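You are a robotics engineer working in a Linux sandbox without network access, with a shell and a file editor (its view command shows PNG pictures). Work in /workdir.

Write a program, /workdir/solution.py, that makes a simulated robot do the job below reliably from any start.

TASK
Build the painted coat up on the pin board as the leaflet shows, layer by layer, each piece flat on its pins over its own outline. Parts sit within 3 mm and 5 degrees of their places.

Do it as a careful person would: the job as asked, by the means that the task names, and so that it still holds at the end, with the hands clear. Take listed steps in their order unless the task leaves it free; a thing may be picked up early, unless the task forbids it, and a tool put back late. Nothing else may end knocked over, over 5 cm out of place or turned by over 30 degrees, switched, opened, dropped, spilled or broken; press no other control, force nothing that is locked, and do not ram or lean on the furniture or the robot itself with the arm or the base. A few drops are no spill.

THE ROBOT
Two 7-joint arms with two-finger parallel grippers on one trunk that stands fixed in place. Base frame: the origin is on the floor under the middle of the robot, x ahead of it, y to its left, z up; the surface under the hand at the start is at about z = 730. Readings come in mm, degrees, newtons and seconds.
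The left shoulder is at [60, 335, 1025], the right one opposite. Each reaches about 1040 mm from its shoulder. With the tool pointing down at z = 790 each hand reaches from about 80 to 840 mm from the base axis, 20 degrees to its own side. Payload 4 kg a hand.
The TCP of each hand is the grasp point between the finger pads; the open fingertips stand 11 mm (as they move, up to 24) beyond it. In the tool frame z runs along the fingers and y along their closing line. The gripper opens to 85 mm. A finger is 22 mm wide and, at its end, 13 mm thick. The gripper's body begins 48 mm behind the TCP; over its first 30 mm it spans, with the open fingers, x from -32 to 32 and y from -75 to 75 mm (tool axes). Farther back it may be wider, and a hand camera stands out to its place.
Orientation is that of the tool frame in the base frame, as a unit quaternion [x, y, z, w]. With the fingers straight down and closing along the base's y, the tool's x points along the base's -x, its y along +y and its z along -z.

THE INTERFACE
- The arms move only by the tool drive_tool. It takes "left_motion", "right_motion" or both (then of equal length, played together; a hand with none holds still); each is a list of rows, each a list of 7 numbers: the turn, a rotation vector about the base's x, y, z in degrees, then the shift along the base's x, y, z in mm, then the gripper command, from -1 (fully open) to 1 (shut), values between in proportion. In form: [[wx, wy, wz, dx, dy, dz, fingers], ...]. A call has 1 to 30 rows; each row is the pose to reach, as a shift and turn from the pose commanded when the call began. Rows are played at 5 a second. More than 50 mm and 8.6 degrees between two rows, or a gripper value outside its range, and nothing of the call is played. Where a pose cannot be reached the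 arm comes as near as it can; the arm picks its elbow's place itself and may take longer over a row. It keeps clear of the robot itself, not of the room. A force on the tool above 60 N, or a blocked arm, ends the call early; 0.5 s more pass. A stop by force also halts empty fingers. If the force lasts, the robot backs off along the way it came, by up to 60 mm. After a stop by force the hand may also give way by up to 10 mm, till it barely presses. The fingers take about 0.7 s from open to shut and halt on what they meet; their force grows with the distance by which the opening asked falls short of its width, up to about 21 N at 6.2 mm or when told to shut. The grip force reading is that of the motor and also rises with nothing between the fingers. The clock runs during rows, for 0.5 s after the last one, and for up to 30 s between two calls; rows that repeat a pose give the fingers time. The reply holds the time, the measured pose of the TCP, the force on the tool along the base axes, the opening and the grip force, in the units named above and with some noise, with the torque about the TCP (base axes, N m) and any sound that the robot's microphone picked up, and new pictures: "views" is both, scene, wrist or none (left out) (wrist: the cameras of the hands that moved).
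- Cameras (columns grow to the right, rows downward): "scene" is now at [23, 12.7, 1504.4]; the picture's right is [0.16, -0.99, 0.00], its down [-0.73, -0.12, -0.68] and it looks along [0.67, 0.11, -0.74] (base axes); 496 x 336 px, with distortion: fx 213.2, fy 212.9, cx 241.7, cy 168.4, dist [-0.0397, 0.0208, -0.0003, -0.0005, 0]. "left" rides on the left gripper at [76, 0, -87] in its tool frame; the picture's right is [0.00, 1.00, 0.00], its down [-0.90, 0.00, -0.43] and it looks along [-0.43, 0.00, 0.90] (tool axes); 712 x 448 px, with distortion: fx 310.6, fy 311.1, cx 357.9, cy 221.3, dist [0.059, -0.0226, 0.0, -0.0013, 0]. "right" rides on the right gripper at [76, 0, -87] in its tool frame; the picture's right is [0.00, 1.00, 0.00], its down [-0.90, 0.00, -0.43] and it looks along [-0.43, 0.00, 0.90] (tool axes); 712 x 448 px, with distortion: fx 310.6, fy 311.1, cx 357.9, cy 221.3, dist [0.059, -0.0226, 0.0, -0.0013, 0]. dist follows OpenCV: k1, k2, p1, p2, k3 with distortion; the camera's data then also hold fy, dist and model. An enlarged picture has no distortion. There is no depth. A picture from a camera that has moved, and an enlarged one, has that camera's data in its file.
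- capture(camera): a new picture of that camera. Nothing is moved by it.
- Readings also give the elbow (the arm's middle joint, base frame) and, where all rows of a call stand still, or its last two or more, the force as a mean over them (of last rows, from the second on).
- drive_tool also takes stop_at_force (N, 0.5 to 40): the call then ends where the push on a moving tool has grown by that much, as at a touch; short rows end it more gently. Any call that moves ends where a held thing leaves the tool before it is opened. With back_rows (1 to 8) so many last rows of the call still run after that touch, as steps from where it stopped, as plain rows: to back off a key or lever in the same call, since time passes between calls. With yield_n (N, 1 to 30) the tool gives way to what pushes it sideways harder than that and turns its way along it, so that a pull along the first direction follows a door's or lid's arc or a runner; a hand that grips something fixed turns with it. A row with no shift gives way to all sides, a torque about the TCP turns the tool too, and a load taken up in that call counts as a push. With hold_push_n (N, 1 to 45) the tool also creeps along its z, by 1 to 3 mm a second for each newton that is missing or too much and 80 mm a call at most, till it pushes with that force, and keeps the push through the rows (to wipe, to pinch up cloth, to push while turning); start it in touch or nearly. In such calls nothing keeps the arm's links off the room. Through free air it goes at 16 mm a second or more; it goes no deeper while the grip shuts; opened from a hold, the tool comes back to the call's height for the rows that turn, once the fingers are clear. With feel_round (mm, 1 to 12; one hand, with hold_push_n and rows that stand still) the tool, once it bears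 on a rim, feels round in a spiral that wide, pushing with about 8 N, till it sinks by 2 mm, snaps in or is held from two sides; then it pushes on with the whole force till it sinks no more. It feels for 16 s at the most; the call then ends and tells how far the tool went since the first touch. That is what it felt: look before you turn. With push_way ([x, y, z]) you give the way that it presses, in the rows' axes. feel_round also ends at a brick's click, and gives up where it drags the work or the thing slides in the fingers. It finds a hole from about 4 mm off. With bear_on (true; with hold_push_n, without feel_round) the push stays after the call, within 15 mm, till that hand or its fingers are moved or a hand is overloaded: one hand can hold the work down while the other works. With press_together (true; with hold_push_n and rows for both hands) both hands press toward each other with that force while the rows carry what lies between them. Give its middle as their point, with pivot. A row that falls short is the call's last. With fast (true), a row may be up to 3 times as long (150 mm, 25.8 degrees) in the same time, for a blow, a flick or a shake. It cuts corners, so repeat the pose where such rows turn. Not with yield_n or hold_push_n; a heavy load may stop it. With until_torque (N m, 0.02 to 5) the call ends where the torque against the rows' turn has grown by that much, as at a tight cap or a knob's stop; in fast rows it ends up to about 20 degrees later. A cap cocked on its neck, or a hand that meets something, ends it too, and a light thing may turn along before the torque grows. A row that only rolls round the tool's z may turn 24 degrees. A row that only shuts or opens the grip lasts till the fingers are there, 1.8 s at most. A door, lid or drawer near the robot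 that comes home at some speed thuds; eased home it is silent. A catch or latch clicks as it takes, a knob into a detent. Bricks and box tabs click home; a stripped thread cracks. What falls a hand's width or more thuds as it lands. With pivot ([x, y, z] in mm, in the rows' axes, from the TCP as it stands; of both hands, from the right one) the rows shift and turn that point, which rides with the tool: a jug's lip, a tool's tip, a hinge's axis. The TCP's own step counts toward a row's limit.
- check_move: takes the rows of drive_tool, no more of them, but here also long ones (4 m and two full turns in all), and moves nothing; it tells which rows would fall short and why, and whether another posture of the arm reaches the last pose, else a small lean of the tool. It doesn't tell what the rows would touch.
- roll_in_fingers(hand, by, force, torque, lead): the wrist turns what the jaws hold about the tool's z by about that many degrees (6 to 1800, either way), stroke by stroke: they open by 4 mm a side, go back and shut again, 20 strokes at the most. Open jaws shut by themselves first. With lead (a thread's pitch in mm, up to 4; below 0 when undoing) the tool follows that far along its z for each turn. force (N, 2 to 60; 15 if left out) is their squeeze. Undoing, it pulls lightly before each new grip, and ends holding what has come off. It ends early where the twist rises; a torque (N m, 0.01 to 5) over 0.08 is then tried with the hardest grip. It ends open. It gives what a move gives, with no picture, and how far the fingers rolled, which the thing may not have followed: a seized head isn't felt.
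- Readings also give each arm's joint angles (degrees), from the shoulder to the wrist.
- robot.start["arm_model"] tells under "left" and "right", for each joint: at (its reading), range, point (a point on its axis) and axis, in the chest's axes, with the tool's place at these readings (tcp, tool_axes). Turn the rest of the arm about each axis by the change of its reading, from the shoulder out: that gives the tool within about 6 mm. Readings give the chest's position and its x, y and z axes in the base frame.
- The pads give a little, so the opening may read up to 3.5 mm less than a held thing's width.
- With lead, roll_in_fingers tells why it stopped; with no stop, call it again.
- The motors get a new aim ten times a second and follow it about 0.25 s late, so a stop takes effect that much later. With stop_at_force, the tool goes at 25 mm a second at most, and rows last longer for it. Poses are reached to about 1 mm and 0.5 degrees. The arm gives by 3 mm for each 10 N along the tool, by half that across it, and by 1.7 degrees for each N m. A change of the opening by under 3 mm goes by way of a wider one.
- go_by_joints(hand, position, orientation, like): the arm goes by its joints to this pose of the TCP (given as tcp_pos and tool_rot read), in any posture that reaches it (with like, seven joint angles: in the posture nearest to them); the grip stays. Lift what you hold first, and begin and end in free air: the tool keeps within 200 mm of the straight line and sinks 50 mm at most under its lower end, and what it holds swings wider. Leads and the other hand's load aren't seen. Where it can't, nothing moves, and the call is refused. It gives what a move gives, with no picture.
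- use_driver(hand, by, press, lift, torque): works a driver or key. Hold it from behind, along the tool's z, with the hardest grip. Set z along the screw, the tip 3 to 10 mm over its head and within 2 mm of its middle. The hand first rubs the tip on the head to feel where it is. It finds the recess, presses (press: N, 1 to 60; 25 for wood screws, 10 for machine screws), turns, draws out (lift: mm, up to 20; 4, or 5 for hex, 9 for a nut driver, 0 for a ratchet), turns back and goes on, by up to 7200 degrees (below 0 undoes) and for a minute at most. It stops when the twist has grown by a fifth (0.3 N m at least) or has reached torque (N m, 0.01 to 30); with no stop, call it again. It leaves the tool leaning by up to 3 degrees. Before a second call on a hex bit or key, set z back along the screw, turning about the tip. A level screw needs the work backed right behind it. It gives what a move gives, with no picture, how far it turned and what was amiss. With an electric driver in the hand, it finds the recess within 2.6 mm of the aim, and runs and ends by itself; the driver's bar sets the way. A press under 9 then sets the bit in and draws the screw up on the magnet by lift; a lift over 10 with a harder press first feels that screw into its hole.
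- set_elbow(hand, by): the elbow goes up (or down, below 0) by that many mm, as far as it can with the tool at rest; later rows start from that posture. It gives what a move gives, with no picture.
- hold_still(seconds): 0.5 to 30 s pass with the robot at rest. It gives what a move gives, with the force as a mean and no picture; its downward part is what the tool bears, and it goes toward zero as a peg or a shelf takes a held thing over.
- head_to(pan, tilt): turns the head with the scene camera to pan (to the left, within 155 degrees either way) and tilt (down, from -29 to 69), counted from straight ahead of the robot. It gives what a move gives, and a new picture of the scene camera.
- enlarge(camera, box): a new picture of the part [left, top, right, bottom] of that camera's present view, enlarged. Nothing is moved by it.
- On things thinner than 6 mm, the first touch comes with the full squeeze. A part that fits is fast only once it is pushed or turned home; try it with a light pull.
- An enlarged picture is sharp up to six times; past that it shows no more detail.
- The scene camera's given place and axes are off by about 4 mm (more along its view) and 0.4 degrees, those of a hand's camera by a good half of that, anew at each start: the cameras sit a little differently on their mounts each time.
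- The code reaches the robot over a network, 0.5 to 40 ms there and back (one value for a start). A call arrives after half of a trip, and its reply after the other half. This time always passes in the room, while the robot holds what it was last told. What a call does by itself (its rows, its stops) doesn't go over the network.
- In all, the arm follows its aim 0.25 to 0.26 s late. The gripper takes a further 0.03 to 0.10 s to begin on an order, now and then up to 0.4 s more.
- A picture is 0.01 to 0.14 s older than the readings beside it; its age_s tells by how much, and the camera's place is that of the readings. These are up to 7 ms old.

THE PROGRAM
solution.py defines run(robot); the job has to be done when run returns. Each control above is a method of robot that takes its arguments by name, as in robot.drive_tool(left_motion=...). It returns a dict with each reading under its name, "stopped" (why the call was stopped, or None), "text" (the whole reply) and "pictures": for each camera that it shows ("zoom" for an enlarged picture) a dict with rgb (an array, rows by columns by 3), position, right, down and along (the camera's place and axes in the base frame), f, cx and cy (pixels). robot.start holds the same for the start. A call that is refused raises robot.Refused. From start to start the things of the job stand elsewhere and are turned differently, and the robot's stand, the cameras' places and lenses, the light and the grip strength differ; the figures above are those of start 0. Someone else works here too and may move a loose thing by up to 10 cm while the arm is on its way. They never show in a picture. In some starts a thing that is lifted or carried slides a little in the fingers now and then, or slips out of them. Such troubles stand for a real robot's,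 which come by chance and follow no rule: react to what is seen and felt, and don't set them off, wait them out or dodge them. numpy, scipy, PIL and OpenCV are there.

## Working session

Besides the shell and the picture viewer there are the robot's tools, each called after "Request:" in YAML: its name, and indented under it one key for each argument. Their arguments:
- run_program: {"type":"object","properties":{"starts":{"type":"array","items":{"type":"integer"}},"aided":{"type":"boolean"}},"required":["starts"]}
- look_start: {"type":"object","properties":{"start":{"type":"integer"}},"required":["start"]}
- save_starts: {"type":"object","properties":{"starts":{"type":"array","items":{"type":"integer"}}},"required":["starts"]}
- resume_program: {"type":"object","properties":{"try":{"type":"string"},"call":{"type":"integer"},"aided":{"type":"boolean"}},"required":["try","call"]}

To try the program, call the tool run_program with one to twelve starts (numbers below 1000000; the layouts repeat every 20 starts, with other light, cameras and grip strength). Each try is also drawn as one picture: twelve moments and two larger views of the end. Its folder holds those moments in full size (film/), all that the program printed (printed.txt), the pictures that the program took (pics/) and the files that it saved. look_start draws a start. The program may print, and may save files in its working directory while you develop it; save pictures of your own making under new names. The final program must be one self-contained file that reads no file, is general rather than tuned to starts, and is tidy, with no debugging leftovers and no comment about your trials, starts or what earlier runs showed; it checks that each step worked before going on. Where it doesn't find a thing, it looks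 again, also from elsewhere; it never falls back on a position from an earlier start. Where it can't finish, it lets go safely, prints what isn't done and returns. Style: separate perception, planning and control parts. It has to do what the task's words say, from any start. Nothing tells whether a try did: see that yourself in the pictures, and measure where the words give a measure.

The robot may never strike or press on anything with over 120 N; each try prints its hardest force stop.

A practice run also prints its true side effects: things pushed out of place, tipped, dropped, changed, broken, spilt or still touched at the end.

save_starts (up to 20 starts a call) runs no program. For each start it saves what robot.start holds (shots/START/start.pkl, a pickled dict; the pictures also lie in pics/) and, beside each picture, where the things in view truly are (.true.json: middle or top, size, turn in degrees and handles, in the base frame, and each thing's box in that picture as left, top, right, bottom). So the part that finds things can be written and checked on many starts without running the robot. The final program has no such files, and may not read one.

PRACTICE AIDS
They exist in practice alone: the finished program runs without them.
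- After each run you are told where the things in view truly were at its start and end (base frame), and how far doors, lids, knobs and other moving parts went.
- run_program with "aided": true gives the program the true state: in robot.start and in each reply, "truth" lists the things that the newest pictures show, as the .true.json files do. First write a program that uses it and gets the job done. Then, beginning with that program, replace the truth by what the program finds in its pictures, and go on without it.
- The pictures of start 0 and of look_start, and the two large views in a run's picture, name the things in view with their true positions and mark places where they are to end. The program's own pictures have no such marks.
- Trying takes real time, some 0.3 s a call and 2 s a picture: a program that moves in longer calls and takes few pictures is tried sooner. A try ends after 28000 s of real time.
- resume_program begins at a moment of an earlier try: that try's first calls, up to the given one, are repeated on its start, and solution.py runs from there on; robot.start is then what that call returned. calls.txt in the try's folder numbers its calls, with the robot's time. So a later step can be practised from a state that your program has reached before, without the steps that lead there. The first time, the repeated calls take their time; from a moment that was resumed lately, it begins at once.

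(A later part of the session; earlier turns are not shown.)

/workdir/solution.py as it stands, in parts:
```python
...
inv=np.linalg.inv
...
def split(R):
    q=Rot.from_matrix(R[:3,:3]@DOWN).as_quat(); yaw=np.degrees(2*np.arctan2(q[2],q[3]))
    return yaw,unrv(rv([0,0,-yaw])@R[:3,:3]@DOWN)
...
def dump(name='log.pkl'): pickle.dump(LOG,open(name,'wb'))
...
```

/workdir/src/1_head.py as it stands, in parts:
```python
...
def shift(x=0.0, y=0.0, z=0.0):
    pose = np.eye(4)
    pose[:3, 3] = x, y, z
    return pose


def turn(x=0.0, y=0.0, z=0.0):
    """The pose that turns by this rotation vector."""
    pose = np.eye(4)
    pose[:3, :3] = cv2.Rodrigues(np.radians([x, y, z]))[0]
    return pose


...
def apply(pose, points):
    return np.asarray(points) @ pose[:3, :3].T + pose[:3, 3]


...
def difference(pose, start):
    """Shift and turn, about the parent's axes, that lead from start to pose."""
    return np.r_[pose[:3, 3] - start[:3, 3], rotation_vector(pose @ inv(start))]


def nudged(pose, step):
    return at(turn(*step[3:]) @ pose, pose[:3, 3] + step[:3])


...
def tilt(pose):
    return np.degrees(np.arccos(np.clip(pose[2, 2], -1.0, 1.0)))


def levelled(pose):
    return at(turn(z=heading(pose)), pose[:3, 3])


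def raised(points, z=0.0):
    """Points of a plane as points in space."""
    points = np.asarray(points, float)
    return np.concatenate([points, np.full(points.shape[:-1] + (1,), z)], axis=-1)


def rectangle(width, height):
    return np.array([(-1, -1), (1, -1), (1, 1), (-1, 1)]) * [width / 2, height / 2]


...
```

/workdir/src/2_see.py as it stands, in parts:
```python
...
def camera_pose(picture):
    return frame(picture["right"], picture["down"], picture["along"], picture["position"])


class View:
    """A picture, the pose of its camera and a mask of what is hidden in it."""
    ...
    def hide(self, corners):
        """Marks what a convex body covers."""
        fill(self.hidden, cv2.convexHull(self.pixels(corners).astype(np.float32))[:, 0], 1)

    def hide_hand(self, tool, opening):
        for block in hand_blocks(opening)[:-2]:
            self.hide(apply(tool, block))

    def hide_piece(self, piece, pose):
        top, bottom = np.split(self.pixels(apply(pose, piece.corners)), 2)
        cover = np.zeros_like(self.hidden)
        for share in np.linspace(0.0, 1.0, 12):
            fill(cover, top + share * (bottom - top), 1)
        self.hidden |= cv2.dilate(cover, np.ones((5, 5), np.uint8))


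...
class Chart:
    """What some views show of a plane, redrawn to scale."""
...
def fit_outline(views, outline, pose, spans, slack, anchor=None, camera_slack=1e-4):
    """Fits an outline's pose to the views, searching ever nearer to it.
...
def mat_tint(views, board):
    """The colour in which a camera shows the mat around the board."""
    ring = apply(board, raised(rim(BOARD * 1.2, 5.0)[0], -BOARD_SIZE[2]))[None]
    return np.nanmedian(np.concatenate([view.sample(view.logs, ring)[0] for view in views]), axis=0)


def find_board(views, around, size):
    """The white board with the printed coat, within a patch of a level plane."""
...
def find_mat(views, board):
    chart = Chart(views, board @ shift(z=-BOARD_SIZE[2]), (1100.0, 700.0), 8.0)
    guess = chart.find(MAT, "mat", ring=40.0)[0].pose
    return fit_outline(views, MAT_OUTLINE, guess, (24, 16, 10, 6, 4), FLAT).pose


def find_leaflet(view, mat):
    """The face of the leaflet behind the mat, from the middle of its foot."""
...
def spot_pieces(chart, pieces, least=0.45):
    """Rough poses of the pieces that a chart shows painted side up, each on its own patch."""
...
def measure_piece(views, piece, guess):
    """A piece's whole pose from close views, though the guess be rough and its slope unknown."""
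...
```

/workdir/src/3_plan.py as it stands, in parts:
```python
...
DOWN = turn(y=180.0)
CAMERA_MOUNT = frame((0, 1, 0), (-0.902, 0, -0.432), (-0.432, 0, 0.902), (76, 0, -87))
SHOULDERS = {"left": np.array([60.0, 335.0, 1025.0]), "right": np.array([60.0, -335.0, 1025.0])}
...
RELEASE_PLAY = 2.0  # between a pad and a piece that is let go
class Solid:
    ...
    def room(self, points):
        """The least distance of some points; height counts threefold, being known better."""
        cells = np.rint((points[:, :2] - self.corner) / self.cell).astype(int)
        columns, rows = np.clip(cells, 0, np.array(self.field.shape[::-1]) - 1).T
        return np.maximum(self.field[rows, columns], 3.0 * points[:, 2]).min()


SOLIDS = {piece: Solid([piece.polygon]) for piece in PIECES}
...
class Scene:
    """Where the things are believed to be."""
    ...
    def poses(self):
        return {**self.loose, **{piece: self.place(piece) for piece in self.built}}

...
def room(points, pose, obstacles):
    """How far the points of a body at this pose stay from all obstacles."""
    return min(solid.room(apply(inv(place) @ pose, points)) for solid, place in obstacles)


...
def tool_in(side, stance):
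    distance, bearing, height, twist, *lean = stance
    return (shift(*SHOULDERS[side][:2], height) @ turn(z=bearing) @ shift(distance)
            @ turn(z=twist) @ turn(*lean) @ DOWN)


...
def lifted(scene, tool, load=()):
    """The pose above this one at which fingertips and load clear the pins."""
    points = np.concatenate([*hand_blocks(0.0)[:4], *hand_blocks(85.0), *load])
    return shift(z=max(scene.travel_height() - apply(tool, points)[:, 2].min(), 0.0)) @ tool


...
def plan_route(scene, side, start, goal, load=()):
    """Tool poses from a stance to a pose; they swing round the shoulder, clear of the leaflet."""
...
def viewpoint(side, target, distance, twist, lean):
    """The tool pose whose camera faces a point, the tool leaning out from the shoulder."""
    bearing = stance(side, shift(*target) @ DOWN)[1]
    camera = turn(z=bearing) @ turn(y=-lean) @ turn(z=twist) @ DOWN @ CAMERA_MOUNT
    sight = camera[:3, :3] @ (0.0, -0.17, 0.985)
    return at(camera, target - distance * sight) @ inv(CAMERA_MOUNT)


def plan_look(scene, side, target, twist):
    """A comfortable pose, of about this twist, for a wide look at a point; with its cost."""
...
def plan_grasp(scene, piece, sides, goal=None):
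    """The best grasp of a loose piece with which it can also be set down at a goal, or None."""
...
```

```bash
cd /workdir/src; sed -i 's/CAMERA_MOUNT = frame((0, 1, 0), (-0.902, 0, -0.432), (-0.432, 0, 0.902), (76, 0, -87))/CAMERA_MOUNT = frame((0, 1, 0), (-0.902, 0, -0.4317), (-0.4317, 0, 0.902), (75.6, 0, -87))/' 3_plan.py
cat > 4_do.py <<'EOF'


# ----------------------------------------------------------------------------
# Control
# ----------------------------------------------------------------------------

ATTEMPTS = 8
FULL_OPENING = 85.0
SURE = 0.6  # the least quality of a fit that is acted on
PIECE_SLACK = (8.0, 8.0, 5.0, 12.0, 12.0, 15.0)


class Trouble(Exception):
    """A step did not work."""


def zoom(robot, camera, finder, points):
    """An enlarged picture of what lies around some points; finder is the camera's whole view."""
    pixels, size = finder.pixels(points), np.array(finder.hidden.shape[::-1])
    low = np.clip(pixels.min(axis=0) - 6, 0, size - 40).astype(int)
    high = np.clip(pixels.max(axis=0) + 6, low + 40, size).astype(int)
    return robot.enlarge(camera=camera, box=[*low.tolist(), *high.tolist()])["pictures"]["zoom"]


class Arm:
    """An arm with its gripper and its camera."""

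    def __init__(self, robot, side):
        self.robot, self.side = robot, side
        self.sign = 1.0 if side == "left" else -1.0
        self.offset = np.zeros(3)  # from the arm's readings to the common frame
        self.read(robot.start)
        self.asked, self.parked = FULL_OPENING, False
        picture = robot.start["pictures"][side]
        self.finder = View(picture, camera_pose(picture))
        self.camera_offset = (self.tool @ CAMERA_MOUNT)[:3, 3] - picture["position"]
        self.camera_error, self.tint = np.eye(4), np.zeros(3)

    def read(self, reply):
        self.tool = shift(*(self.offset + reply[self.side + "_tcp_pos"]))
        self.tool[:3, :3] = Rotation.from_quat(reply[self.side + "_tool_rot"]).as_matrix()
        self.opening = reply[self.side + "_gripper_width"]
        self.last_joint = reply[self.side + "_joint angles"][6]

    def stance(self):
        """The present stance, its twist counted as the last joint is wound."""
        now = stance(self.side, self.tool)
        now[3] += 360.0 * round((180.0 - self.sign * self.last_joint - now[3]) / 360.0)
        return now

    def drive(self, tools, guard=None):
        """Passes through some poses; tells whether it got through without a touch."""
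        start, self.parked = self.tool, False
        fingers = float(np.clip(1.0 - 2.0 * self.asked / FULL_OPENING, -1.0, 1.0))
        options = {"stop_at_force": guard} if guard else {}
        for first in range(0, len(tools), 20):
            part = tools[first:first + 20]
            rows = [[*np.roll(difference(tool, start), 3).tolist(), fingers] for tool in part]
            reply = self.robot.drive_tool(**{self.side + "_motion": rows}, **options)
            self.read(reply)
            if reply["stopped"]:
                note('stopped', reply["stopped"], reply[self.side + "_ft_force"], self.tool[:3, 3])  #DEV
                return False
            start = part[-1]
        return True

    def glide(self, goal, step=15.0, guard=None):
        """Goes straight to a pose."""
        way = difference(goal, self.tool)
        count = int(max(norm(way[:3]) / step, norm(way[3:]) / 5.0)) + 1
        return self.drive([nudged(self.tool, way * (k + 1) / count) for k in range(count)], guard)

    def miss(self, goal):
        way = difference(goal, self.tool)
        return norm(way[:3]) + 50.0 * np.radians(norm(way[3:]))

    def settle(self, goal, tolerance=0.3):
        """Takes up the play of the joints until the tool is at a pose."""
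        for _ in range(5):
            if self.miss(goal) < tolerance:
                break
            self.glide(goal)
        note('   settle', difference(goal, self.tool), _)  #DEV

    def travel(self, scene, goal, load=()):
        if not self.drive(plan_route(scene, self.side, self.stance(), goal, load)):
            raise Trouble(f"the {self.side} arm was stopped on its way")
        if self.miss(goal) > 6.0 and not (self.glide(goal) and self.miss(goal) < 8.0):
            raise Trouble(f"the {self.side} arm fell short")

    def park(self, scene):
        if not self.parked:
            self.travel(scene, tool_in(self.side, (390.0, 35.0 * self.sign, 980.0, 180.0, 0, 0)))
            self.parked = True

    def grip(self, opening):
        self.asked = float(np.clip(opening, 0.0, FULL_OPENING))
        self.drive([self.tool] * 3)

    def look(self, around=None):
        """A view from the hand: the whole one, or enlarged around some points."""
        if around is None:
            picture = self.robot.capture(camera=self.side)["pictures"][self.side]
        else:
            self.finder.pose = self.tool @ CAMERA_MOUNT @ self.camera_error
            picture = zoom(self.robot, self.side, self.finder, around)
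        pose = shift(*(self.offset + self.camera_offset)) @ camera_pose(picture) @ self.camera_error
        view = View(picture, pose, self.tint)
        view.hide_hand(self.tool, self.opening)
        view.rgb = picture["rgb"]  #DEV
        return view


def around(piece, pose, margin):
    """The corners of a piece's surroundings."""
    low, high = piece.polygon.min(axis=0) - margin, piece.polygon.max(axis=0) + margin
    return apply(pose, box(*zip(low, high), (0.0, -THICKNESS)))


class Builder:
    """Finds the things and builds the coat."""

    def __init__(self, robot):
        self.robot, self.scene = robot, Scene()
        self.arms = {side: Arm(robot, side) for side in SHOULDERS}
        self.head_error = np.eye(4)  # from the head camera's frame to the common one

    def use(self, side):
        """Makes way for an arm."""
        for arm in self.arms.values():
            if arm.side != side:
                arm.park(self.scene)
        return self.arms.get(side)

    def hide_fixtures(self, view):
        scene = self.scene
        view.hide(apply(scene.board, np.r_[raised(BOARD), raised(BOARD, -BOARD_SIZE[2])]))
        view.hide(apply(scene.leaflet, raised(LEAFLET)))
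        for piece in scene.built:
            view.hide_piece(piece, scene.place(piece))

    # Finding things

    def survey(self):
        """Finds board, mat, leaflet and loose pieces with the head camera."""
        scene = self.scene
        self.use(None)
        picture = self.robot.head_to(pan=0.0, tilt=55.0)["pictures"]["scene"]
        whole = View(picture, self.head_error @ camera_pose(picture))
        height = TABLE_HEIGHT + MAT_SIZE[2] + BOARD_SIZE[2]
        if scene.board is None:
            scene.board = find_board([whole], (520.0, 0.0, height), (800.0, 1200.0)).pose
        x, y = scene.board[:2, 3]
        pictures = [zoom(self.robot, "scene", whole,
                         raised(rectangle(500.0, 350.0)) + (x + 10.0, y + side, height - 8.0))
                    for side in (0.0, -345.0, 345.0)]
        middle = View(pictures[0], self.head_error @ camera_pose(pictures[0]))
        tint = mat_tint([middle], scene.board)
        tiles = [View(tile, self.head_error @ camera_pose(tile), tint) for tile in pictures]
        if scene.mat is None:
            scene.board = fit_outline([middle], BOARD_OUTLINE, scene.board, (8, 5, 3), FLAT).pose
            scene.mat = find_mat(tiles, scene.board)
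            scene.leaflet = find_leaflet(whole, scene.mat)
        for tile in tiles:
            self.hide_fixtures(tile)
        chart = Chart(tiles, scene.mat @ shift(z=THICKNESS), (1100.0, 560.0), 1.5)
        found = spot_pieces(chart, [piece for piece in PIECES if piece not in scene.built], 0.25)
        scene.loose = {piece: match.pose for piece, match in found.items()}
        note('survey', {p.name: round(m.score, 2) for p, m in found.items()})  #DEV

    def calibrate(self, side):
        """Finds how a hand's camera sits, and gives the board's pose as that arm sees it."""
        scene, arm = self.scene, self.use(side)
        middle, views = scene.board[:3, 3], []
        inward = np.r_[SHOULDERS[side][:2] - middle[:2], 0.0]
        for twist, lean, nearer in ((60, 0, 80.0), (140, 22, 0.0), (220, 22, 0.0), (300, 0, 80.0)):
            target = middle + nearer * inward / norm(inward)
            arm.travel(scene, viewpoint(side, target, 245.0, twist, lean))
            views.append(arm.look(apply(scene.board, raised(BOARD * 1.25))))
        given = views[0].pose
        fit = fit_outline(views, BOARD_OUTLINE, scene.board, (20, 12, 8, 5, 3, 2, 1.2, 1, 1),
                          (15.0, 15.0, 5.0, 0.5, 0.5, 3.0), camera_slack=(3, 3, 4, 0.4, 0.4, 0.4))
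        if fit.quality < 0.5:
            raise Trouble("the board was not found")
        arm.camera_error, arm.tint = inv(given) @ views[0].pose, mat_tint(views, fit.pose)
        note('calibrated', side, fit.quality, difference(arm.camera_error, np.eye(4)), difference(fit.pose, shift() @ turn(z=-90)))  #DEV
        return levelled(fit.pose)

    def prepare(self):
        """Brings the head camera and both hands into one frame, that of the right arm."""
        scene = self.scene
        self.survey()
        left, right = self.calibrate("left"), self.calibrate("right")
        self.arms["left"].offset = right[:3, 3] - left[:3, 3]
        self.arms["left"].tool[:3, 3] += self.arms["left"].offset
        self.head_error = shift(*(right[:3, 3] - scene.board[:3, 3]))
        scene.board, scene.mat = right, self.head_error @ scene.mat
        scene.leaflet = self.head_error @ scene.leaflet
        scene.loose = {piece: self.head_error @ pose for piece, pose in scene.loose.items()}

    def look_over(self, arm, piece):
        """Renews the places of a piece and of what lies around it from one wide view."""
        scene, view = self.scene, arm.look()
        self.hide_fixtures(view)
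        plane = at(scene.mat, (*scene.loose[piece][:2, 3], scene.mat[2, 3] + THICKNESS))
        found = spot_pieces(Chart([view], plane, (440.0, 440.0), 1.5),
                            [other for other in PIECES if other not in scene.built], 0.3)
        del scene.loose[piece]
        for other, match in found.items():
            if other is piece or match.score > SURE:
                scene.loose[other] = match.pose
        note('look_over', {p.name: round(m.score, 2) for p, m in found.items()})  #DEV
        for other, pose in scene.loose.items():
            view.hide_piece(other, pose)
        scene.mat = fit_outline([view], MAT_OUTLINE, scene.mat, (10, 6, 3),
                                (4.0, 4.0, 0.01, 0.01, 0.01, 0.5)).pose

    def measure(self, arm, piece):
        """Renews a loose piece's pose from a close view; tells whether that worked."""
        guess = self.scene.loose[piece]
        view = arm.look(around(piece, guess, 12.0))
        fit = measure_piece([view], piece, guess)
        show('measure', view, piece, fit)  #DEV
        if fit.quality > SURE:
            self.scene.loose[piece] = fit.pose
        return fit.quality > SURE

    def locate(self, piece, attempt):
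        """Measures a piece and its neighbours with the handier arm, and gives that arm."""
        scene = self.scene
        if piece not in scene.loose:
            self.survey()
        if piece not in scene.loose:
            raise Trouble("it was not found")
        target, twist = scene.loose[piece][:3, 3], (180.0, 90.0, 270.0)[attempt % 3]
        side = handier_side(target, scene.board[:3, 3])
        arm = self.use(side)
        arm.travel(scene, plan_look(scene, side, target, twist)[1])
        self.look_over(arm, piece)
        if piece not in scene.loose or not self.measure(arm, piece):
            raise Trouble("it was not seen clearly")
        for other in neighbours(scene, piece):
            self.measure(arm, other)
        return arm

    # Handling pieces

    def pick(self, piece, grasp):
        """Takes a loose piece and gives its pose in the hand."""
        scene, arm = self.scene, self.use(grasp.side)
        arm.asked = grasp.width + 2 * grasp.play
        expected = scene.loose[piece]
        arm.travel(scene, lifted(scene, expected @ grasp.tool))
        if not self.measure(arm, piece) or distance(piece, scene.loose[piece], expected) > 4.0:
            raise Trouble("it was not where it had been seen")
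        goal = scene.loose[piece] @ grasp.tool
        above = shift(z=14.0) @ goal
        if not arm.glide(above, 4.0, guard=5.0):
            raise Trouble("the hand met something above it")
        arm.settle(above, 0.5)
        if not arm.glide(goal, 1.5, guard=4.0) and arm.miss(goal) > 3.0:
            raise Trouble("a finger met something beside it")
        note('   at grasp', difference(goal, arm.tool), arm.opening)  #DEV
        arm.grip(grasp.width - 10.0)
        note('   gripped', grasp.width, arm.opening)  #DEV
        if not grasp.width - 5.0 < arm.opening < grasp.width + 2.0:
            raise Trouble("the fingers missed it")
        held = inv(arm.tool) @ scene.loose.pop(piece)
        arm.glide(lifted(scene, arm.tool, [apply(held, piece.corners)]), 8.0)
        return self.in_hand(arm, piece, held)

    def in_hand(self, arm, piece, held):
        """Measures anew how a piece lies in the hand."""
        if arm.opening < arm.asked + 2.5:
            raise Trouble("it slipped out of the fingers")
        guess = arm.tool @ held
        view = arm.look(around(piece, guess, 8.0))
        fit = fit_outline([view], piece.outline, guess, (3.0, 2.0, 1.4, 1.0, 1.0), PIECE_SLACK)
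        if fit.quality < SURE:
            fit = measure_piece([view], piece, guess)
        show('in_hand', view, piece, fit, difference(fit.pose, guess), arm.opening)  #DEV
        if fit.quality < 0.4:
            raise Trouble("it was not seen in the hand")
        return inv(arm.tool) @ fit.pose

    def sight_board(self, arm, piece, pose):
        """Renews the board's pose as the hand sees it past a piece."""
        scene = self.scene
        view = arm.look(apply(scene.board, raised(BOARD * 1.1)))
        for other, place in [(piece, pose), *[(done, scene.place(done)) for done in scene.built]]:
            view.hide_piece(other, place)
        fit = fit_outline([view], BOARD_OUTLINE, scene.board, (5.0, 3.0, 2.0, 1.2, 1.0),
                          (5.0, 5.0, 0.7, 0.25, 0.25, 2.0), anchor=levelled(scene.board))
        show('board', view, None, fit, difference(fit.pose, scene.board))  #DEV
        if fit.quality > 0.4:
            scene.board = fit.pose

    def align(self, arm, piece, held, height):
        """Brings a held piece to some height right over its place."""
        for _ in range(3):
            arm.settle(self.scene.place(piece) @ shift(z=height) @ inv(held))
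            held = self.in_hand(arm, piece, held)
            self.sight_board(arm, piece, arm.tool @ held)
            error = hole_error(piece, inv(self.scene.place(piece)) @ arm.tool @ held)
            note('   aligned', height, round(error, 2))  #DEV
            if error < 0.25:
                break
        return held

    def insert(self, arm, piece, held):
        """Lowers a held piece along its pins until it lies on the layer below."""
        scene = self.scene
        load = [apply(held, piece.corners)]
        arm.travel(scene, lifted(scene, scene.place(piece) @ inv(held), load), load)
        held = self.in_hand(arm, piece, held)
        self.sight_board(arm, piece, arm.tool @ held)
        entry = piece.pin_heights.max() - piece.place[2, 3] + THICKNESS
        arm.settle(scene.place(piece) @ shift(z=arm.tool[2, 3] + (arm.tool @ held)[2, 3] - arm.tool[2, 3] - scene.place(piece)[2, 3]) @ inv(held), 0.6)
        arm.glide(scene.place(piece) @ shift(z=entry + 6.0) @ inv(held), 4.0, guard=5.0)
        for _ in range(5):
            held = self.align(arm, piece, held, entry + 2.5)
            for height in np.linspace(entry - 3.0, -0.5, int(entry / 10) + 2):
                ok = arm.glide(scene.place(piece) @ shift(z=height) @ inv(held), 1.0, guard=6.0)
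                note('   down', round(height, 1), ok, difference(arm.tool @ held, scene.place(piece)))  #DEV
                if not ok:
                    break
            held = self.in_hand(arm, piece, held)
            gap = apply(inv(scene.place(piece)) @ arm.tool @ held, raised(piece.polygon))[:, 2]
            note('   gap', gap.min(), gap.max())  #DEV
            if gap.max() < 2.0:
                return
            arm.glide(scene.place(piece) @ shift(z=entry + 4.0) @ inv(held), 3.0)
        raise Trouble("it would not go on its pins")

    def build(self, piece, attempt):
        scene = self.scene
        arm = self.locate(piece, attempt)
        grasp = (plan_grasp(scene, piece, [arm.side], scene.place(piece))
                 or plan_grasp(scene, piece, SHOULDERS, scene.place(piece)))
        if grasp is None:
            raise Trouble("there is no room to take it")
        note('grasp', grasp.side, grasp.width, grasp.play, grasp.cost, stance(grasp.side, scene.loose[piece] @ grasp.tool), stance(grasp.side, scene.place(piece) @ grasp.tool))  #DEV
        held = self.pick(piece, grasp)
        arm = self.arms[grasp.side]
        self.insert(arm, piece, held)
        arm.grip(grasp.width + 2 * RELEASE_PLAY)
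        arm.glide(shift(z=12.0) @ arm.tool, 3.0)
        arm.glide(lifted(scene, arm.tool))
        view = arm.look(around(piece, scene.place(piece), 8.0))
        fit = fit_outline([view], piece.outline, scene.place(piece), (3.0, 2.0, 1.4, 1.0, 1.0), PIECE_SLACK)
        show('placed', view, piece, fit, difference(fit.pose, scene.place(piece)))  #DEV
        scene.built.append(piece)

    def recover(self):
        for arm in self.arms.values():
            arm.glide(lifted(self.scene, arm.tool))

    def work(self):
        self.prepare()
        for piece in PIECES:
            for attempt in range(3):
                note('=====', piece.name, attempt)  #DEV
                try:
                    self.build(piece, attempt)
                    break
                except Trouble as trouble:
                    print(f"{piece.name}: {trouble}")
                    self.recover()
            else:
                return
        self.use(None)


def run(robot):
    Builder(robot).work()
EOF
cat >> 3_plan.py <<'EOF'


def handier_side(source, goal):
    """The arm that is better placed to carry something from one point to another."""
    def effort(side):
        spans = [np.hypot(*(point - SHOULDERS[side])[:2]) for point in (source, goal)]
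        return sum(((span - 480.0) / 100.0) ** 4 for span in spans)
    return min(SHOULDERS, key=effort)


def neighbours(scene, piece):
    """The loose pieces that lie within a finger's reach of one."""
    return [other for other, pose in scene.loose.items() if other is not piece
            and SOLIDS[piece].room(apply(inv(scene.loose[piece]) @ pose, other.underside)) < 25.0]


def distance(piece, pose, other):
    """How far a piece's corners are apart in two poses."""
    return norm(apply(pose, piece.corners) - apply(other, piece.corners), axis=1).max()


def hole_error(piece, offset):
    """How far the holes of a piece are off their pins, given its offset from its place."""
    return norm(apply(offset, raised(piece.holes, -THICKNESS))[:, :2] - piece.holes, axis=1).max()
EOF
cat > ../dev/tail.py <<'EOF'


# ---- development only ----
import pickle, time, traceback
np.set_printoptions(precision=2, suppress=True, linewidth=220)
REC = []
COUNT = [0]
def note(*a):
    print('[%d]' % len(REC), *[round(float(x), 2) if isinstance(x, (float, np.floating)) else x for x in a])
def show(tag, view, piece, fit, *a):
    COUNT[0] += 1
    note('  ', tag, '#%d' % COUNT[0], piece.name if piece else '', 'q %.2f seen %.2f' % (fit.quality, fit.seen), fit.pose[:3, 3], 'tilt %.1f' % tilt(fit.pose), *a)
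    im = view.rgb.copy(); im[view.hidden > 0] = im[view.hidden > 0] * 0.6
    for u in view.pixels(apply(fit.pose, np.concatenate([e.points for e in (piece.outline if piece else BOARD_OUTLINE)]))):
        if abs(u).max() < 5000: cv2.circle(im, (int(round(u[0] * 4)), int(round(u[1] * 4))), 4, (0, 0, 255), -1, cv2.LINE_AA, 2)
    cv2.imwrite('v%03d_%s.jpg' % (COUNT[0], tag), im[..., ::-1])
class Rec:
    def __init__(s, r): s.r = r; s.start = r.start; s.Refused = r.Refused
    def __getattr__(s, n):
        def f(**k):
            rep = getattr(s.r, n)(**k); e = dict(rep)
            e['pictures'] = {c: dict(p, rgb=cv2.imencode('.png', p['rgb'], [cv2.IMWRITE_PNG_COMPRESSION, 1])[1]) for c, p in (rep.get('pictures') or {}).items()}
            REC.append((n, k, e))
            for l in rep['text'].split('\n'):
                if 'reach' in l or 'sound' in l.lower() or 'heard' in l.lower(): note('   TEXT', l[:200])
            return rep
        return f
_run = run
def run(robot):
    t0 = time.process_time()
    try: _run(Rec(robot))
    except Exception: print(traceback.format_exc())
    print('calls', len(REC), 'pictures', sum(bool(e['pictures']) for _, _, e in REC), 'cpu', round(time.process_time() - t0), 't', [e['t'] for _, _, e in REC if 't' in e][-1:])
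    pickle.dump((dict(robot.start), REC), open('rec.pkl', 'wb'))
EOF
cat > ../dev/mk.sh <<'EOF'
#!/bin/bash
cd /workdir
if [ "$1" = final ]; then cat src/[0-9]_*.py | grep -v '#DEV$' > solution.py; else cat src/[0-9]_*.py dev/tail.py > solution.py; fi
python -c "import ast;ast.parse(open('solution.py').read())" && wc -l solution.py
EOF
chmod +x ../dev/mk.sh; ../dev/mk.sh; df -h /workdir | tail -1; du -sh /workdir/runs
```

```text
1258 solution.py
/dev/vda        252G  2.6G   79G   4% /
818M	/workdir/runs
```

Request:
run_program:
  starts: [20]
  aided: true

```text
start 20: the program ran to its end; ended at 350 s after 311 calls; force stops 0; side effects: coat under is still touched; picture: runs/011_start20/film.png
truly, at the start (base frame, mm): left olive sleeve middle [457.0, 379.0, 742.0], turned -45.0 degrees; right olive sleeve middle [520.0, 257.0, 742.0], turned -90.0 degrees; olive underlayer middle [520.0, 171.0, 742.0], turned -90.0 degrees; chestnut checked skirt panel middle [525.0, -90.0, 742.0], turned -91.0 degrees; brown checked skirt panel middle [624.0, -335.0, 741.0], turned 160.0 degrees; chestnut bodice middle [435.0, -359.0, 734.0], turned 162.0 degrees; violet collar middle [383.0, 17.0, 742.0], turned 77.0 degrees; cream belt ties middle [647.0, -103.0, 742.0], turned -40.0 degrees; cream belt middle [693.0, -181.0, 742.0], turned -86.0 degrees; pin board middle [530.0, 30.0, 763.0], turned -90.0 degrees; coat work mat middle [540.0, 30.0, 734.0], turned -90.0 degrees
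truly, at the end (base frame, mm): left olive sleeve middle [557.0, 73.0, 754.0], turned -90.0 degrees; right olive sleeve middle [555.0, -13.0, 754.0], turned -90.0 degrees; olive underlayer middle [357.0, 543.0, 953.0], turned -51.0 degrees; chestnut checked skirt panel middle [525.0, -90.0, 742.0], turned -91.0 degrees; brown checked skirt panel middle [624.0, -335.0, 741.0], turned 160.0 degrees; chestnut bodice middle [435.0, -359.0, 734.0], turned 162.0 degrees; violet collar middle [383.0, 17.0, 742.0], turned 77.0 degrees; cream belt ties middle [647.0, -103.0, 742.0], turned -40.0 degrees; cream belt middle [693.0, -181.0, 742.0], turned -86.0 degrees
2 ]
[262]    down 8.3 True [-0.52  0.03  8.62 -0.03  0.18  0.11]
[263] stopped stopped in row 7 (left hand): the force on the tool changed by as much as was asked; the commanded pose now lies on the row's line, as far along as the tool got [-3.2, 0.3, 1.8] [570.88  30.91 783.77]
[263]    down -0.5 False [-0.52 -0.14  6.01  0.33  0.16  0.16]
[264]    in_hand #59 underlayer q 0.55 seen 0.77 [526.37  31.36 774.03] tilt 0.2 [-0.13 -0.44  0.32 -0.17  0.    0.03] 44.3
[264]    gap 5.99 6.68
[270]    settle [-0.19 -0.46 -0.21  0.05  0.17  0.24] 4
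[271]    in_hand #60 underlayer q 0.62 seen 0.78 [526.91  32.79 798.94] tilt 0.2 [-0.31  0.23 -0.33  0.2   0.1  -0.1 ] 44.3
[272]    board #61  q 0.89 seen 0.34 [532.75  31.37 749.74] tilt 0.0 [ 1.75  0.04  0.05 -0.    0.   -0.33]
[272]    aligned 31.5 2.02
[277]    settle [ 0.76  0.73  0.15 -0.16 -0.26  0.01] 4
[278]    in_hand #62 underlayer q 0.61 seen 0.77 [528.25  31.47 799.17] tilt 0.3 [ 0.3   0.18 -0.13 -0.   -0.06 -0.11] 44.3
[279]    board #63  q 0.89 seen 0.32 [532.92  31.3  749.7 ] tilt 0.0 [ 0.17 -0.07 -0.04 -0.02 -0.01 -0.  ]
[279]    aligned 31.5 0.96
[284]    settle [ 0.53 -0.12 -0.8   0.41 -0.01  0.12] 4
[285]    in_hand #64 underlayer q 0.61 seen 0.78 [528.29  31.94 799.85] tilt 0.4 [-0.1  -0.13 -0.16  0.02 -0.01  0.03] 44.3
[286]    board #65  q 0.89 seen 0.33 [532.64  31.35 749.48] tilt 0.1 [-0.27  0.05 -0.22  0.03  0.01  0.  ]
[286]    aligned 31.5 0.45
[287]    down 26.0 True [-0.75 -0.2  25.37  0.27 -0.15 -0.11]
[288]    down 17.2 True [ 0.72  0.39 17.66 -0.06 -0.03 -0.04]
[289]    down 8.3 True [-0.05 -0.61  7.66 -0.06 -0.16 -0.04]
[290] stopped stopped in row 8 (left hand): the force on the tool changed by as much as was asked; the commanded pose now lies on the row's line, as far along as the tool got [-0.6, -0.8, 0.9] [572.98  30.41 783.97]
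[290]    down -0.5 False [-0.25 -0.7   5.86 -0.04 -0.16  0.07]
[291]    in_hand #66 underlayer q 0.57 seen 0.77 [528.62  31.39 773.71] tilt 0.2 [ 0.21  0.11  0.37 -0.13 -0.02  0.07] 44.3
[291]    gap 5.85 6.62
underlayer: it would not go on its pins
[294] ===== underlayer 1
[301] survey {'brown skirt panel': 0.92, 'chestnut skirt panel': 0.9, 'bodice': 0.9, 'collar': 0.87, 'belt ties': 0.72, 'belt': 0.65}
underlayer: it was not found
[303] ===== underlayer 2
[309] survey {'brown skirt panel': 0.92, 'bodice': 0.91, 'chestnut skirt panel': 0.91, 'collar': 0.86, 'belt ties': 0.72, 'belt': 0.65}
underlayer: it was not found
calls 311 pictures 89 cpu 43 t [350.4]
```

```bash
cd /workdir/runs/011_start20; head -130 printed.txt | cut -c1-200
```

```text
[10] survey {'left sleeve': 0.95, 'underlayer': 0.94, 'brown skirt panel': 0.94, 'right sleeve': 0.94, 'chestnut skirt panel': 0.91, 'bodice': 0.9, 'collar': 0.87, 'belt ties': 0.72, 'belt': 0.66}
[19] calibrated left 0.87 [-0.58 -0.06  1.41 -0.12  0.06  0.21] [529.57  30.17 749.69  -0.07  -0.04  -0.06]
[30] calibrated right 0.88 [ 1.48  0.7  -3.43  0.03 -0.11  0.02] [529.86  30.48 750.16  -0.02  -0.02   0.02]
[30] ===== left sleeve 0
[34] look_over {'left sleeve': 0.93, 'right sleeve': 0.91, 'underlayer': 0.58}
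[35]    measure #1 left sleeve q 0.96 seen 1.00 [456.72 378.24 746.79] tilt 0.3
[35] grasp left 44.31 5.0 2.29 [374.     3.63 761.71 221.6    0.05   0.28] [528.59 -29.45 774.22 209.47   0.    -0.  ]
[37]    measure #2 left sleeve q 0.95 seen 1.00 [456.83 378.12 747.12] tilt 0.4
[43]    settle [-0.11 -0.4  -0.69  0.32  0.12  0.39] 4
[44]    at grasp [-0.31 -1.3   0.71 -0.14  0.05 -0.12] 54.2
[45]    gripped 44.31 44.1
[47]    in_hand #3 left sleeve q 0.91 seen 0.71 [456.84 378.85 815.89] tilt 0.5 [-0.49  0.33  0.17 -0.46 -0.13 -0.51] 44.1
[49]    in_hand #4 left sleeve q 0.88 seen 0.71 [551.58  68.89 814.14] tilt 0.2 [ 0.05 -0.12 -0.45  0.    0.12 -0.07] 44.1
[50]    board #5  q 0.80 seen 0.37 [529.56  30.37 750.26] tilt 0.2 [-0.29 -0.11  0.1   0.16 -0.12 -0.13]
[55]    settle [ 1.05 -0.98 -0.32 -0.16 -0.27  0.01] 4
[61]    settle [ 0.44 -0.86 -0.24 -0.04  0.31  0.01] 4
[62]    in_hand #6 left sleeve q 0.92 seen 0.71 [550.17  72.67 773.49] tilt 0.4 [ 0.15 -0.19  0.17 -0.16 -0.01  0.15] 44.1
[63]    board #7  q 0.77 seen 0.35 [529.83  30.59 750.4 ] tilt 0.1 [ 0.27  0.22  0.14 -0.13  0.06 -0.05]
[63]    aligned 13.5 0.75
[68]    settle [ 0.24 -0.22 -0.15 -0.01  0.03  0.03] 4
[69]    in_hand #8 left sleeve q 0.91 seen 0.71 [550.32  72.62 773.17] tilt 0.2 [-0.15  0.17  0.06  0.12 -0.03 -0.02] 44.1
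[70]    board #9  q 0.77 seen 0.35 [529.94  30.09 750.33] tilt 0.1 [ 0.1  -0.5  -0.07 -0.01 -0.01  0.03]
[70]    aligned 13.5 1.04
[75]    settle [-0.13  0.93 -0.07 -0.13  0.04  0.08] 4
[76]    in_hand #10 left sleeve q 0.90 seen 0.71 [551.07  70.71 772.72] tilt 0.2 [ 0.15 -0.11 -0.25 -0.01 -0.02 -0.05] 44.1
[77]    board #11  q 0.77 seen 0.35 [529.82  30.51 750.3 ] tilt 0.1 [-0.11  0.42 -0.03  0.04  0.01 -0.07]
[77]    aligned 13.5 1.51
[78]    down 8.0 True [ 0.04  0.34  8.07 -0.38 -0.07 -0.07]
[79]    down 3.8 True [-0.64  0.51  4.38 -0.15  0.27  0.16]
[80]    down -0.5 True [ 0.35 -0.54 -0.27  0.42 -0.07  0.16]
[81]    in_hand #12 left sleeve q 0.90 seen 0.71 [550.88  71.81 759.42] tilt 0.6 [-0.21  0.19  0.31  0.01 -0.11  0.05] 44.1
[81]    gap -0.3 0.33
[85]    placed #13 left sleeve q 0.93 seen 1.00 [550.94  71.94 758.68] tilt 0.5 [ 0.2  -0.21 -0.69 -0.54 -0.2   0.36]
[85] ===== right sleeve 0
[87] look_over {'right sleeve': 0.92, 'underlayer': 0.91}
[88]    measure #14 right sleeve q 0.94 seen 1.00 [514.88 260.23 747.37] tilt 0.5
[88] grasp left 45.22 5.0 1.76 [443.44 -10.08 762.16 189.97  -0.37   0.36] [583.19 -36.73 774.18 216.52  -0.07   0.07]
[90]    measure #15 right sleeve q 0.94 seen 1.00 [514.87 259.95 747.34] tilt 0.3
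[96]    settle [-0.8  -0.23 -0.09  0.29  0.14 -0.34] 4
[97]    at grasp [ 0.6  -0.43 -0.89  0.29  0.14  0.34] 55.6
[98]    gripped 45.22 44.9
[100]    in_hand #16 right sleeve q 0.89 seen 0.79 [514.66 261.13 815.21] tilt 0.1 [ 0.1   0.68 -0.23 -0.08  0.25  0.04] 44.9
[102]    in_hand #17 right sleeve q 0.89 seen 0.79 [544.85 -12.06 812.05] tilt 0.1 [-0.11 -0.19 -0.16  0.2   0.1   0.02] 44.9
[103]    board #18  q 0.91 seen 0.20 [529.96  30.89 749.76] tilt 0.0 [ 0.13  0.38 -0.54 -0.11  0.09  0.15]
[108]    settle [-0.04 -0.82  0.8  -0.11 -0.01 -0.11] 4
[114]    settle [-0.76 -0.25 -0.26 -0.11 -0.01 -0.11] 4
[115]    in_hand #19 right sleeve q 0.90 seen 0.79 [546.69 -10.49 772.63] tilt 0.3 [ 0.05 -0.26  0.09  0.25 -0.01 -0.03] 44.9
[116]    board #20  q 0.93 seen 0.18 [530.02  30.74 749.74] tilt 0.0 [ 0.06 -0.15 -0.02  0.04  0.   -0.01]
[116]    aligned 13.5 0.83
[121]    settle [-0.84 -0.3  -0.49  0.26  0.01 -0.09] 4
[122]    in_hand #21 right sleeve q 0.91 seen 0.79 [546.53 -10.37 772.54] tilt 0.2 [-0.26  0.08 -0.16  0.08  0.02  0.03] 44.9
[123]    board #22  q 0.93 seen 0.18 [529.76  30.76 749.52] tilt 0.0 [-0.26  0.02 -0.21 -0.03 -0.01 -0.01]
[123]    aligned 13.5 0.94
[128]    settle [ 0.33 -0.42  0.28  0.15 -0.02 -0.13] 4
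[129]    in_hand #23 right sleeve q 0.90 seen 0.80 [545.53 -10.42 772.15] tilt 0.2 [ 0.2  -0.15  0.41 -0.02  0.07  0.02] 44.9
[130]    board #24  q 0.94 seen 0.18 [530.    30.67 749.75] tilt 0.0 [ 0.24 -0.09  0.23  0.01 -0.01  0.01]
[130]    aligned 13.5 0.58
[131]    down 8.0 True [ 0.43 -0.79  9.91  0.4   0.09 -0.2 ]
[132]    down 3.8 True [-0.58  0.32  2.69 -0.18  0.1   0.03]
[133]    down -0.5 True [ 0.18 -0.01  0.48  0.28 -0.13  0.14]
[134]    in_hand #25 right sleeve q 0.87 seen 0.80 [545.93 -10.36 758.9 ] tilt 0.5 [-0.17  0.44 -0.35  0.23  0.    0.07] 44.9
[134]    gap -0.19 0.46
[138]    placed #26 right sleeve q 0.89 seen 1.00 [546.23 -10.23 758.62] tilt 0.7 [ 0.32  0.55 -0.15  0.7  -0.22  0.11]
[138] ===== underlayer 0
[140] look_over {'underlayer': 0.89, 'collar': 0.83}
[141]    measure #27 underlayer q 0.95 seen 1.00 [512.4  170.74 746.56] tilt 0.1
[141] grasp left 44.42 5.0 1.14 [514.8  -18.65 761.65 194.13  -0.01   0.06] [586.43 -31.24 782.8  206.66   0.02  -0.01]
[143]    measure #28 underlayer q 0.95 seen 1.00 [512.13 170.52 746.87] tilt 0.1
[146]    settle [-0.09  0.04 -0.2   0.2   0.14  0.05] 2
[147]    at grasp [ 0.21 -1.96  0.2  -0.15 -0.08 -0.07] 54.3
[148]    gripped 44.42 45.2
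[150]    in_hand #29 underlayer q 0.88 seen 0.52 [511.27 171.21 815.56] tilt 0.3 [-0.79  0.7   0.16 -0.17  0.36  0.12] 45.2
[152]    in_hand #30 underlayer q 0.71 seen 0.52 [525.55  28.85 810.77] tilt 0.2 [ 0.11  0.17  0.04  0.05 -0.47  0.05] 45.2
[153]    board #31  q 0.96 seen 0.29 [529.75  30.88 749.63] tilt 0.0 [-0.25  0.21 -0.12  0.01 -0.    0.05]
[158]    settle [ 0.28 -0.53 -0.33 -0.07  0.43 -0.15] 4
[164]    settle [ 0.78 -0.23 -1.47  0.05  0.54  0.42] 4
[165]    in_hand #32 underlayer q 0.70 seen 0.52 [525.27  31.59 800.1 ] tilt 0.5 [ 0.12 -0.38 -0.16  0.06  0.02  0.08] 44.8
[166]    board #33  q 0.96 seen 0.28 [529.84  30.7  749.6 ] tilt 0.0 [ 0.09 -0.18 -0.03  0.    0.02  0.01]
[166]    aligned 31.5 0.97
[171]    settle [-0.14 -0.26  0.27 -0.14  0.08  0.46] 4
[172]    in_hand #34 underlayer q 0.70 seen 0.52 [525.89  31.86 799.24] tilt 0.2 [-0.16 -0.04  0.46 -0.03 -0.07  0.09] 44.8
[173]    board #35  q 0.97 seen 0.26 [529.61  30.71 749.84] tilt 0.0 [-0.24  0.01  0.24  0.01 -0.02  0.01]
[173]    aligned 31.5 1.17
[178]    settle [-0.12 -0.98 -0.78  0.   -0.1   0.38] 4
[179]    in_hand #36 underlayer q 0.71 seen 0.52 [525.92  32.76 799.79] tilt 0.1 [ 0.19  0.22 -0.4   0.04 -0.02 -0.05] 44.8
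[180]    board #37  q 0.97 seen 0.27 [529.81  30.69 749.59] tilt 0.0 [ 0.2  -0.02 -0.25 -0.02  0.02  0.  ]
[180]    aligned 31.5 2.06
[181]    down 26.0 True [-0.31 -0.42 25.79  0.18  0.06  0.36]
[182]    down 17.2 True [-0.88 -0.13 17.92  0.17 -0.06 -0.1 ]
[183]    down 8.3 True [ 0.15 -0.15  8.67 -0.28  0.19 -0.1 ]
[184] stopped stopped in row 10 (left hand): the force on the tool changed by as much as was asked; the commanded pose now lies on the row's line, as far along as the tool got [-0.4, -0.1, -0.3] [562.
[184]    down -0.5 False [ 0.74 -0.15  0.36 -0.41 -0.15  0.02]
[185]    in_hand #38 underlayer q 0.44 seen 0.52 [525.95  31.08 768.62] tilt 1.2 [-0.62 -0.07  0.67  1.44  0.68 -0.3 ] 44.8
[185]    gap -0.31 2.44
[191]    settle [ 0.16  0.17  0.91  0.12 -0.36 -0.17] 4
[192]    in_hand #39 underlayer q 0.65 seen 0.53 [524.48  30.76 791.95] tilt 12.6 [ -1.12  -0.24  -6.46  -1.83 -12.84   0.34] 44.8
[193]    board #40  q 0.37 seen 0.33 [533.05  31.95 749.43] tilt 0.1 [ 3.25  1.26 -0.16 -0.01 -0.08  0.61]
[193]    aligned 31.5 2.93
[198]    settle [-0.07  0.44  0.55  0.13 -0.2   0.01] 4
[199]    in_hand #41 underlayer q 0.70 seen 0.68 [525.29  31.08 795.11] tilt 6.7 [-0.59  0.23 -3.58 -0.56 -6.87 -0.11] 44.3
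[200]    board #42  q 0.33 seen 0.31 [528.32  28.07 749.81] tilt 0.0 [-1.49 -2.62  0.22  0.05 -0.05  0.28]
[200]    aligned 31.5 1.1
[205]    settle [-0.08  0.96 -0.88  0.22  0.2   0.18] 4
[206]    in_hand #43 underlayer q 0.69 seen 0.78 [525.96  30.41 799.05] tilt 2.0 [-0.   -0.03 -0.77 -0.1  -1.82  0.2 ] 44.3
[207]    board #44  q 0.31 seen 0.32 [525.99  30.2  749.57] tilt 0.0 [-3.81 -0.49 -0.02  0.04 -0.03  0.4 ]
[207]    aligned 31.5 1.1
[208]    down 26.0 True [ 0.25  0.34 24.55  0.1  -0.06 -0.05]
[209]    down 17.2 True [-0.51 -0.16 18.41  0.11  0.28 -0.05]
[210]    down 8.3 True [ 0.19  0.23  8.27  0.09 -0.3  -0.04]
[211] stopped stopped in row 8 (left hand): the force on the tool changed by as much as was asked; the commanded pose now lies on the row's line, as far along as the tool got [0.1, 0.4, 0.5] [569.38  
[211]    down -0.5 False [-0.15 -0.4   6.06 -0.01 -0.05 -0.03]
[212]    in_hand #45 underlayer q 0.58 seen 0.78 [524.92  30.84 772.69] tilt 1.6 [-0.76 -0.06 -0.96 -0.06 -1.52 -0.05] 44.3
[212]    gap 2.69 7.91
[218]    settle [ 0.32 -0.19  0.08 -0.37 -0.05  0.51] 4
[219]    in_hand #46 underlayer q 0.63 seen 0.77 [525.75  32.4  798.62] tilt 0.5 [ 0.23  0.44 -0.44  0.13  0.03 -0.22] 44.3
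[220]    board #47  q 0.89 seen 0.34 [530.91  31.08 749.71] tilt 0.0 [ 1.1   0.39  0.12  0.02 -0.05 -0.2 ]
[220]    aligned 31.5 1.99
[225]    settle [ 0.05  0.1   0.7  -0.15  0.1  -0.24] 4
[226]    in_hand #48 underlayer q 0.61 seen 0.78 [526.67  31.31 799.22] tilt 0.2 [-0.22 -0.14  0.78 -0.03 -0.05  0.16] 44.3
[227]    board #49  q 0.89 seen 0.33 [530.75  31.22 749.92] tilt 0.0 [-0.16  0.13  0.21  0.01 -0.01 -0.03]
[227]    aligned 31.5 1.09
[232]    settle [ 0.71 -0.29 -0.81 -0.15 -0.21  0.06] 4
[233]    in_hand #50 underlayer q 0.62 seen 0.77 [525.91  32.06 799.56] tilt 0.3 [-0.1  -0.13 -0.83  0.06 -0.01 -0.15] 44.3
[234]    board #51  q 0.89 seen 0.33 [530.83  31.13 749.58] tilt 0.0 [ 0.08 -0.09 -0.34  0.02  0.    0.01]
[234]    aligned 31.5 1.21
[235]    down 26.0 True [ 0.26  0.26 29.39  0.06  0.2  -0.3 ]
[236] stopped stopped in row 5 (left hand): the force on the tool changed by as much as was asked; the commanded pose now lies on the row's line, as far along as the tool got [0.3, 0.6, 1.3] [571.98  
[236]    down 17.2 False [ 0.32  0.26 29.2   0.05 -0.16 -0.3 ]
[237]    in_hand #52 underlayer q 0.63 seen 0.78 [527.61  32.07 797.36] tilt 0.2 [0.44 0.08 0.57 0.04 0.34 0.1 ] 44.3
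[237]    gap 29.42 30.1
```

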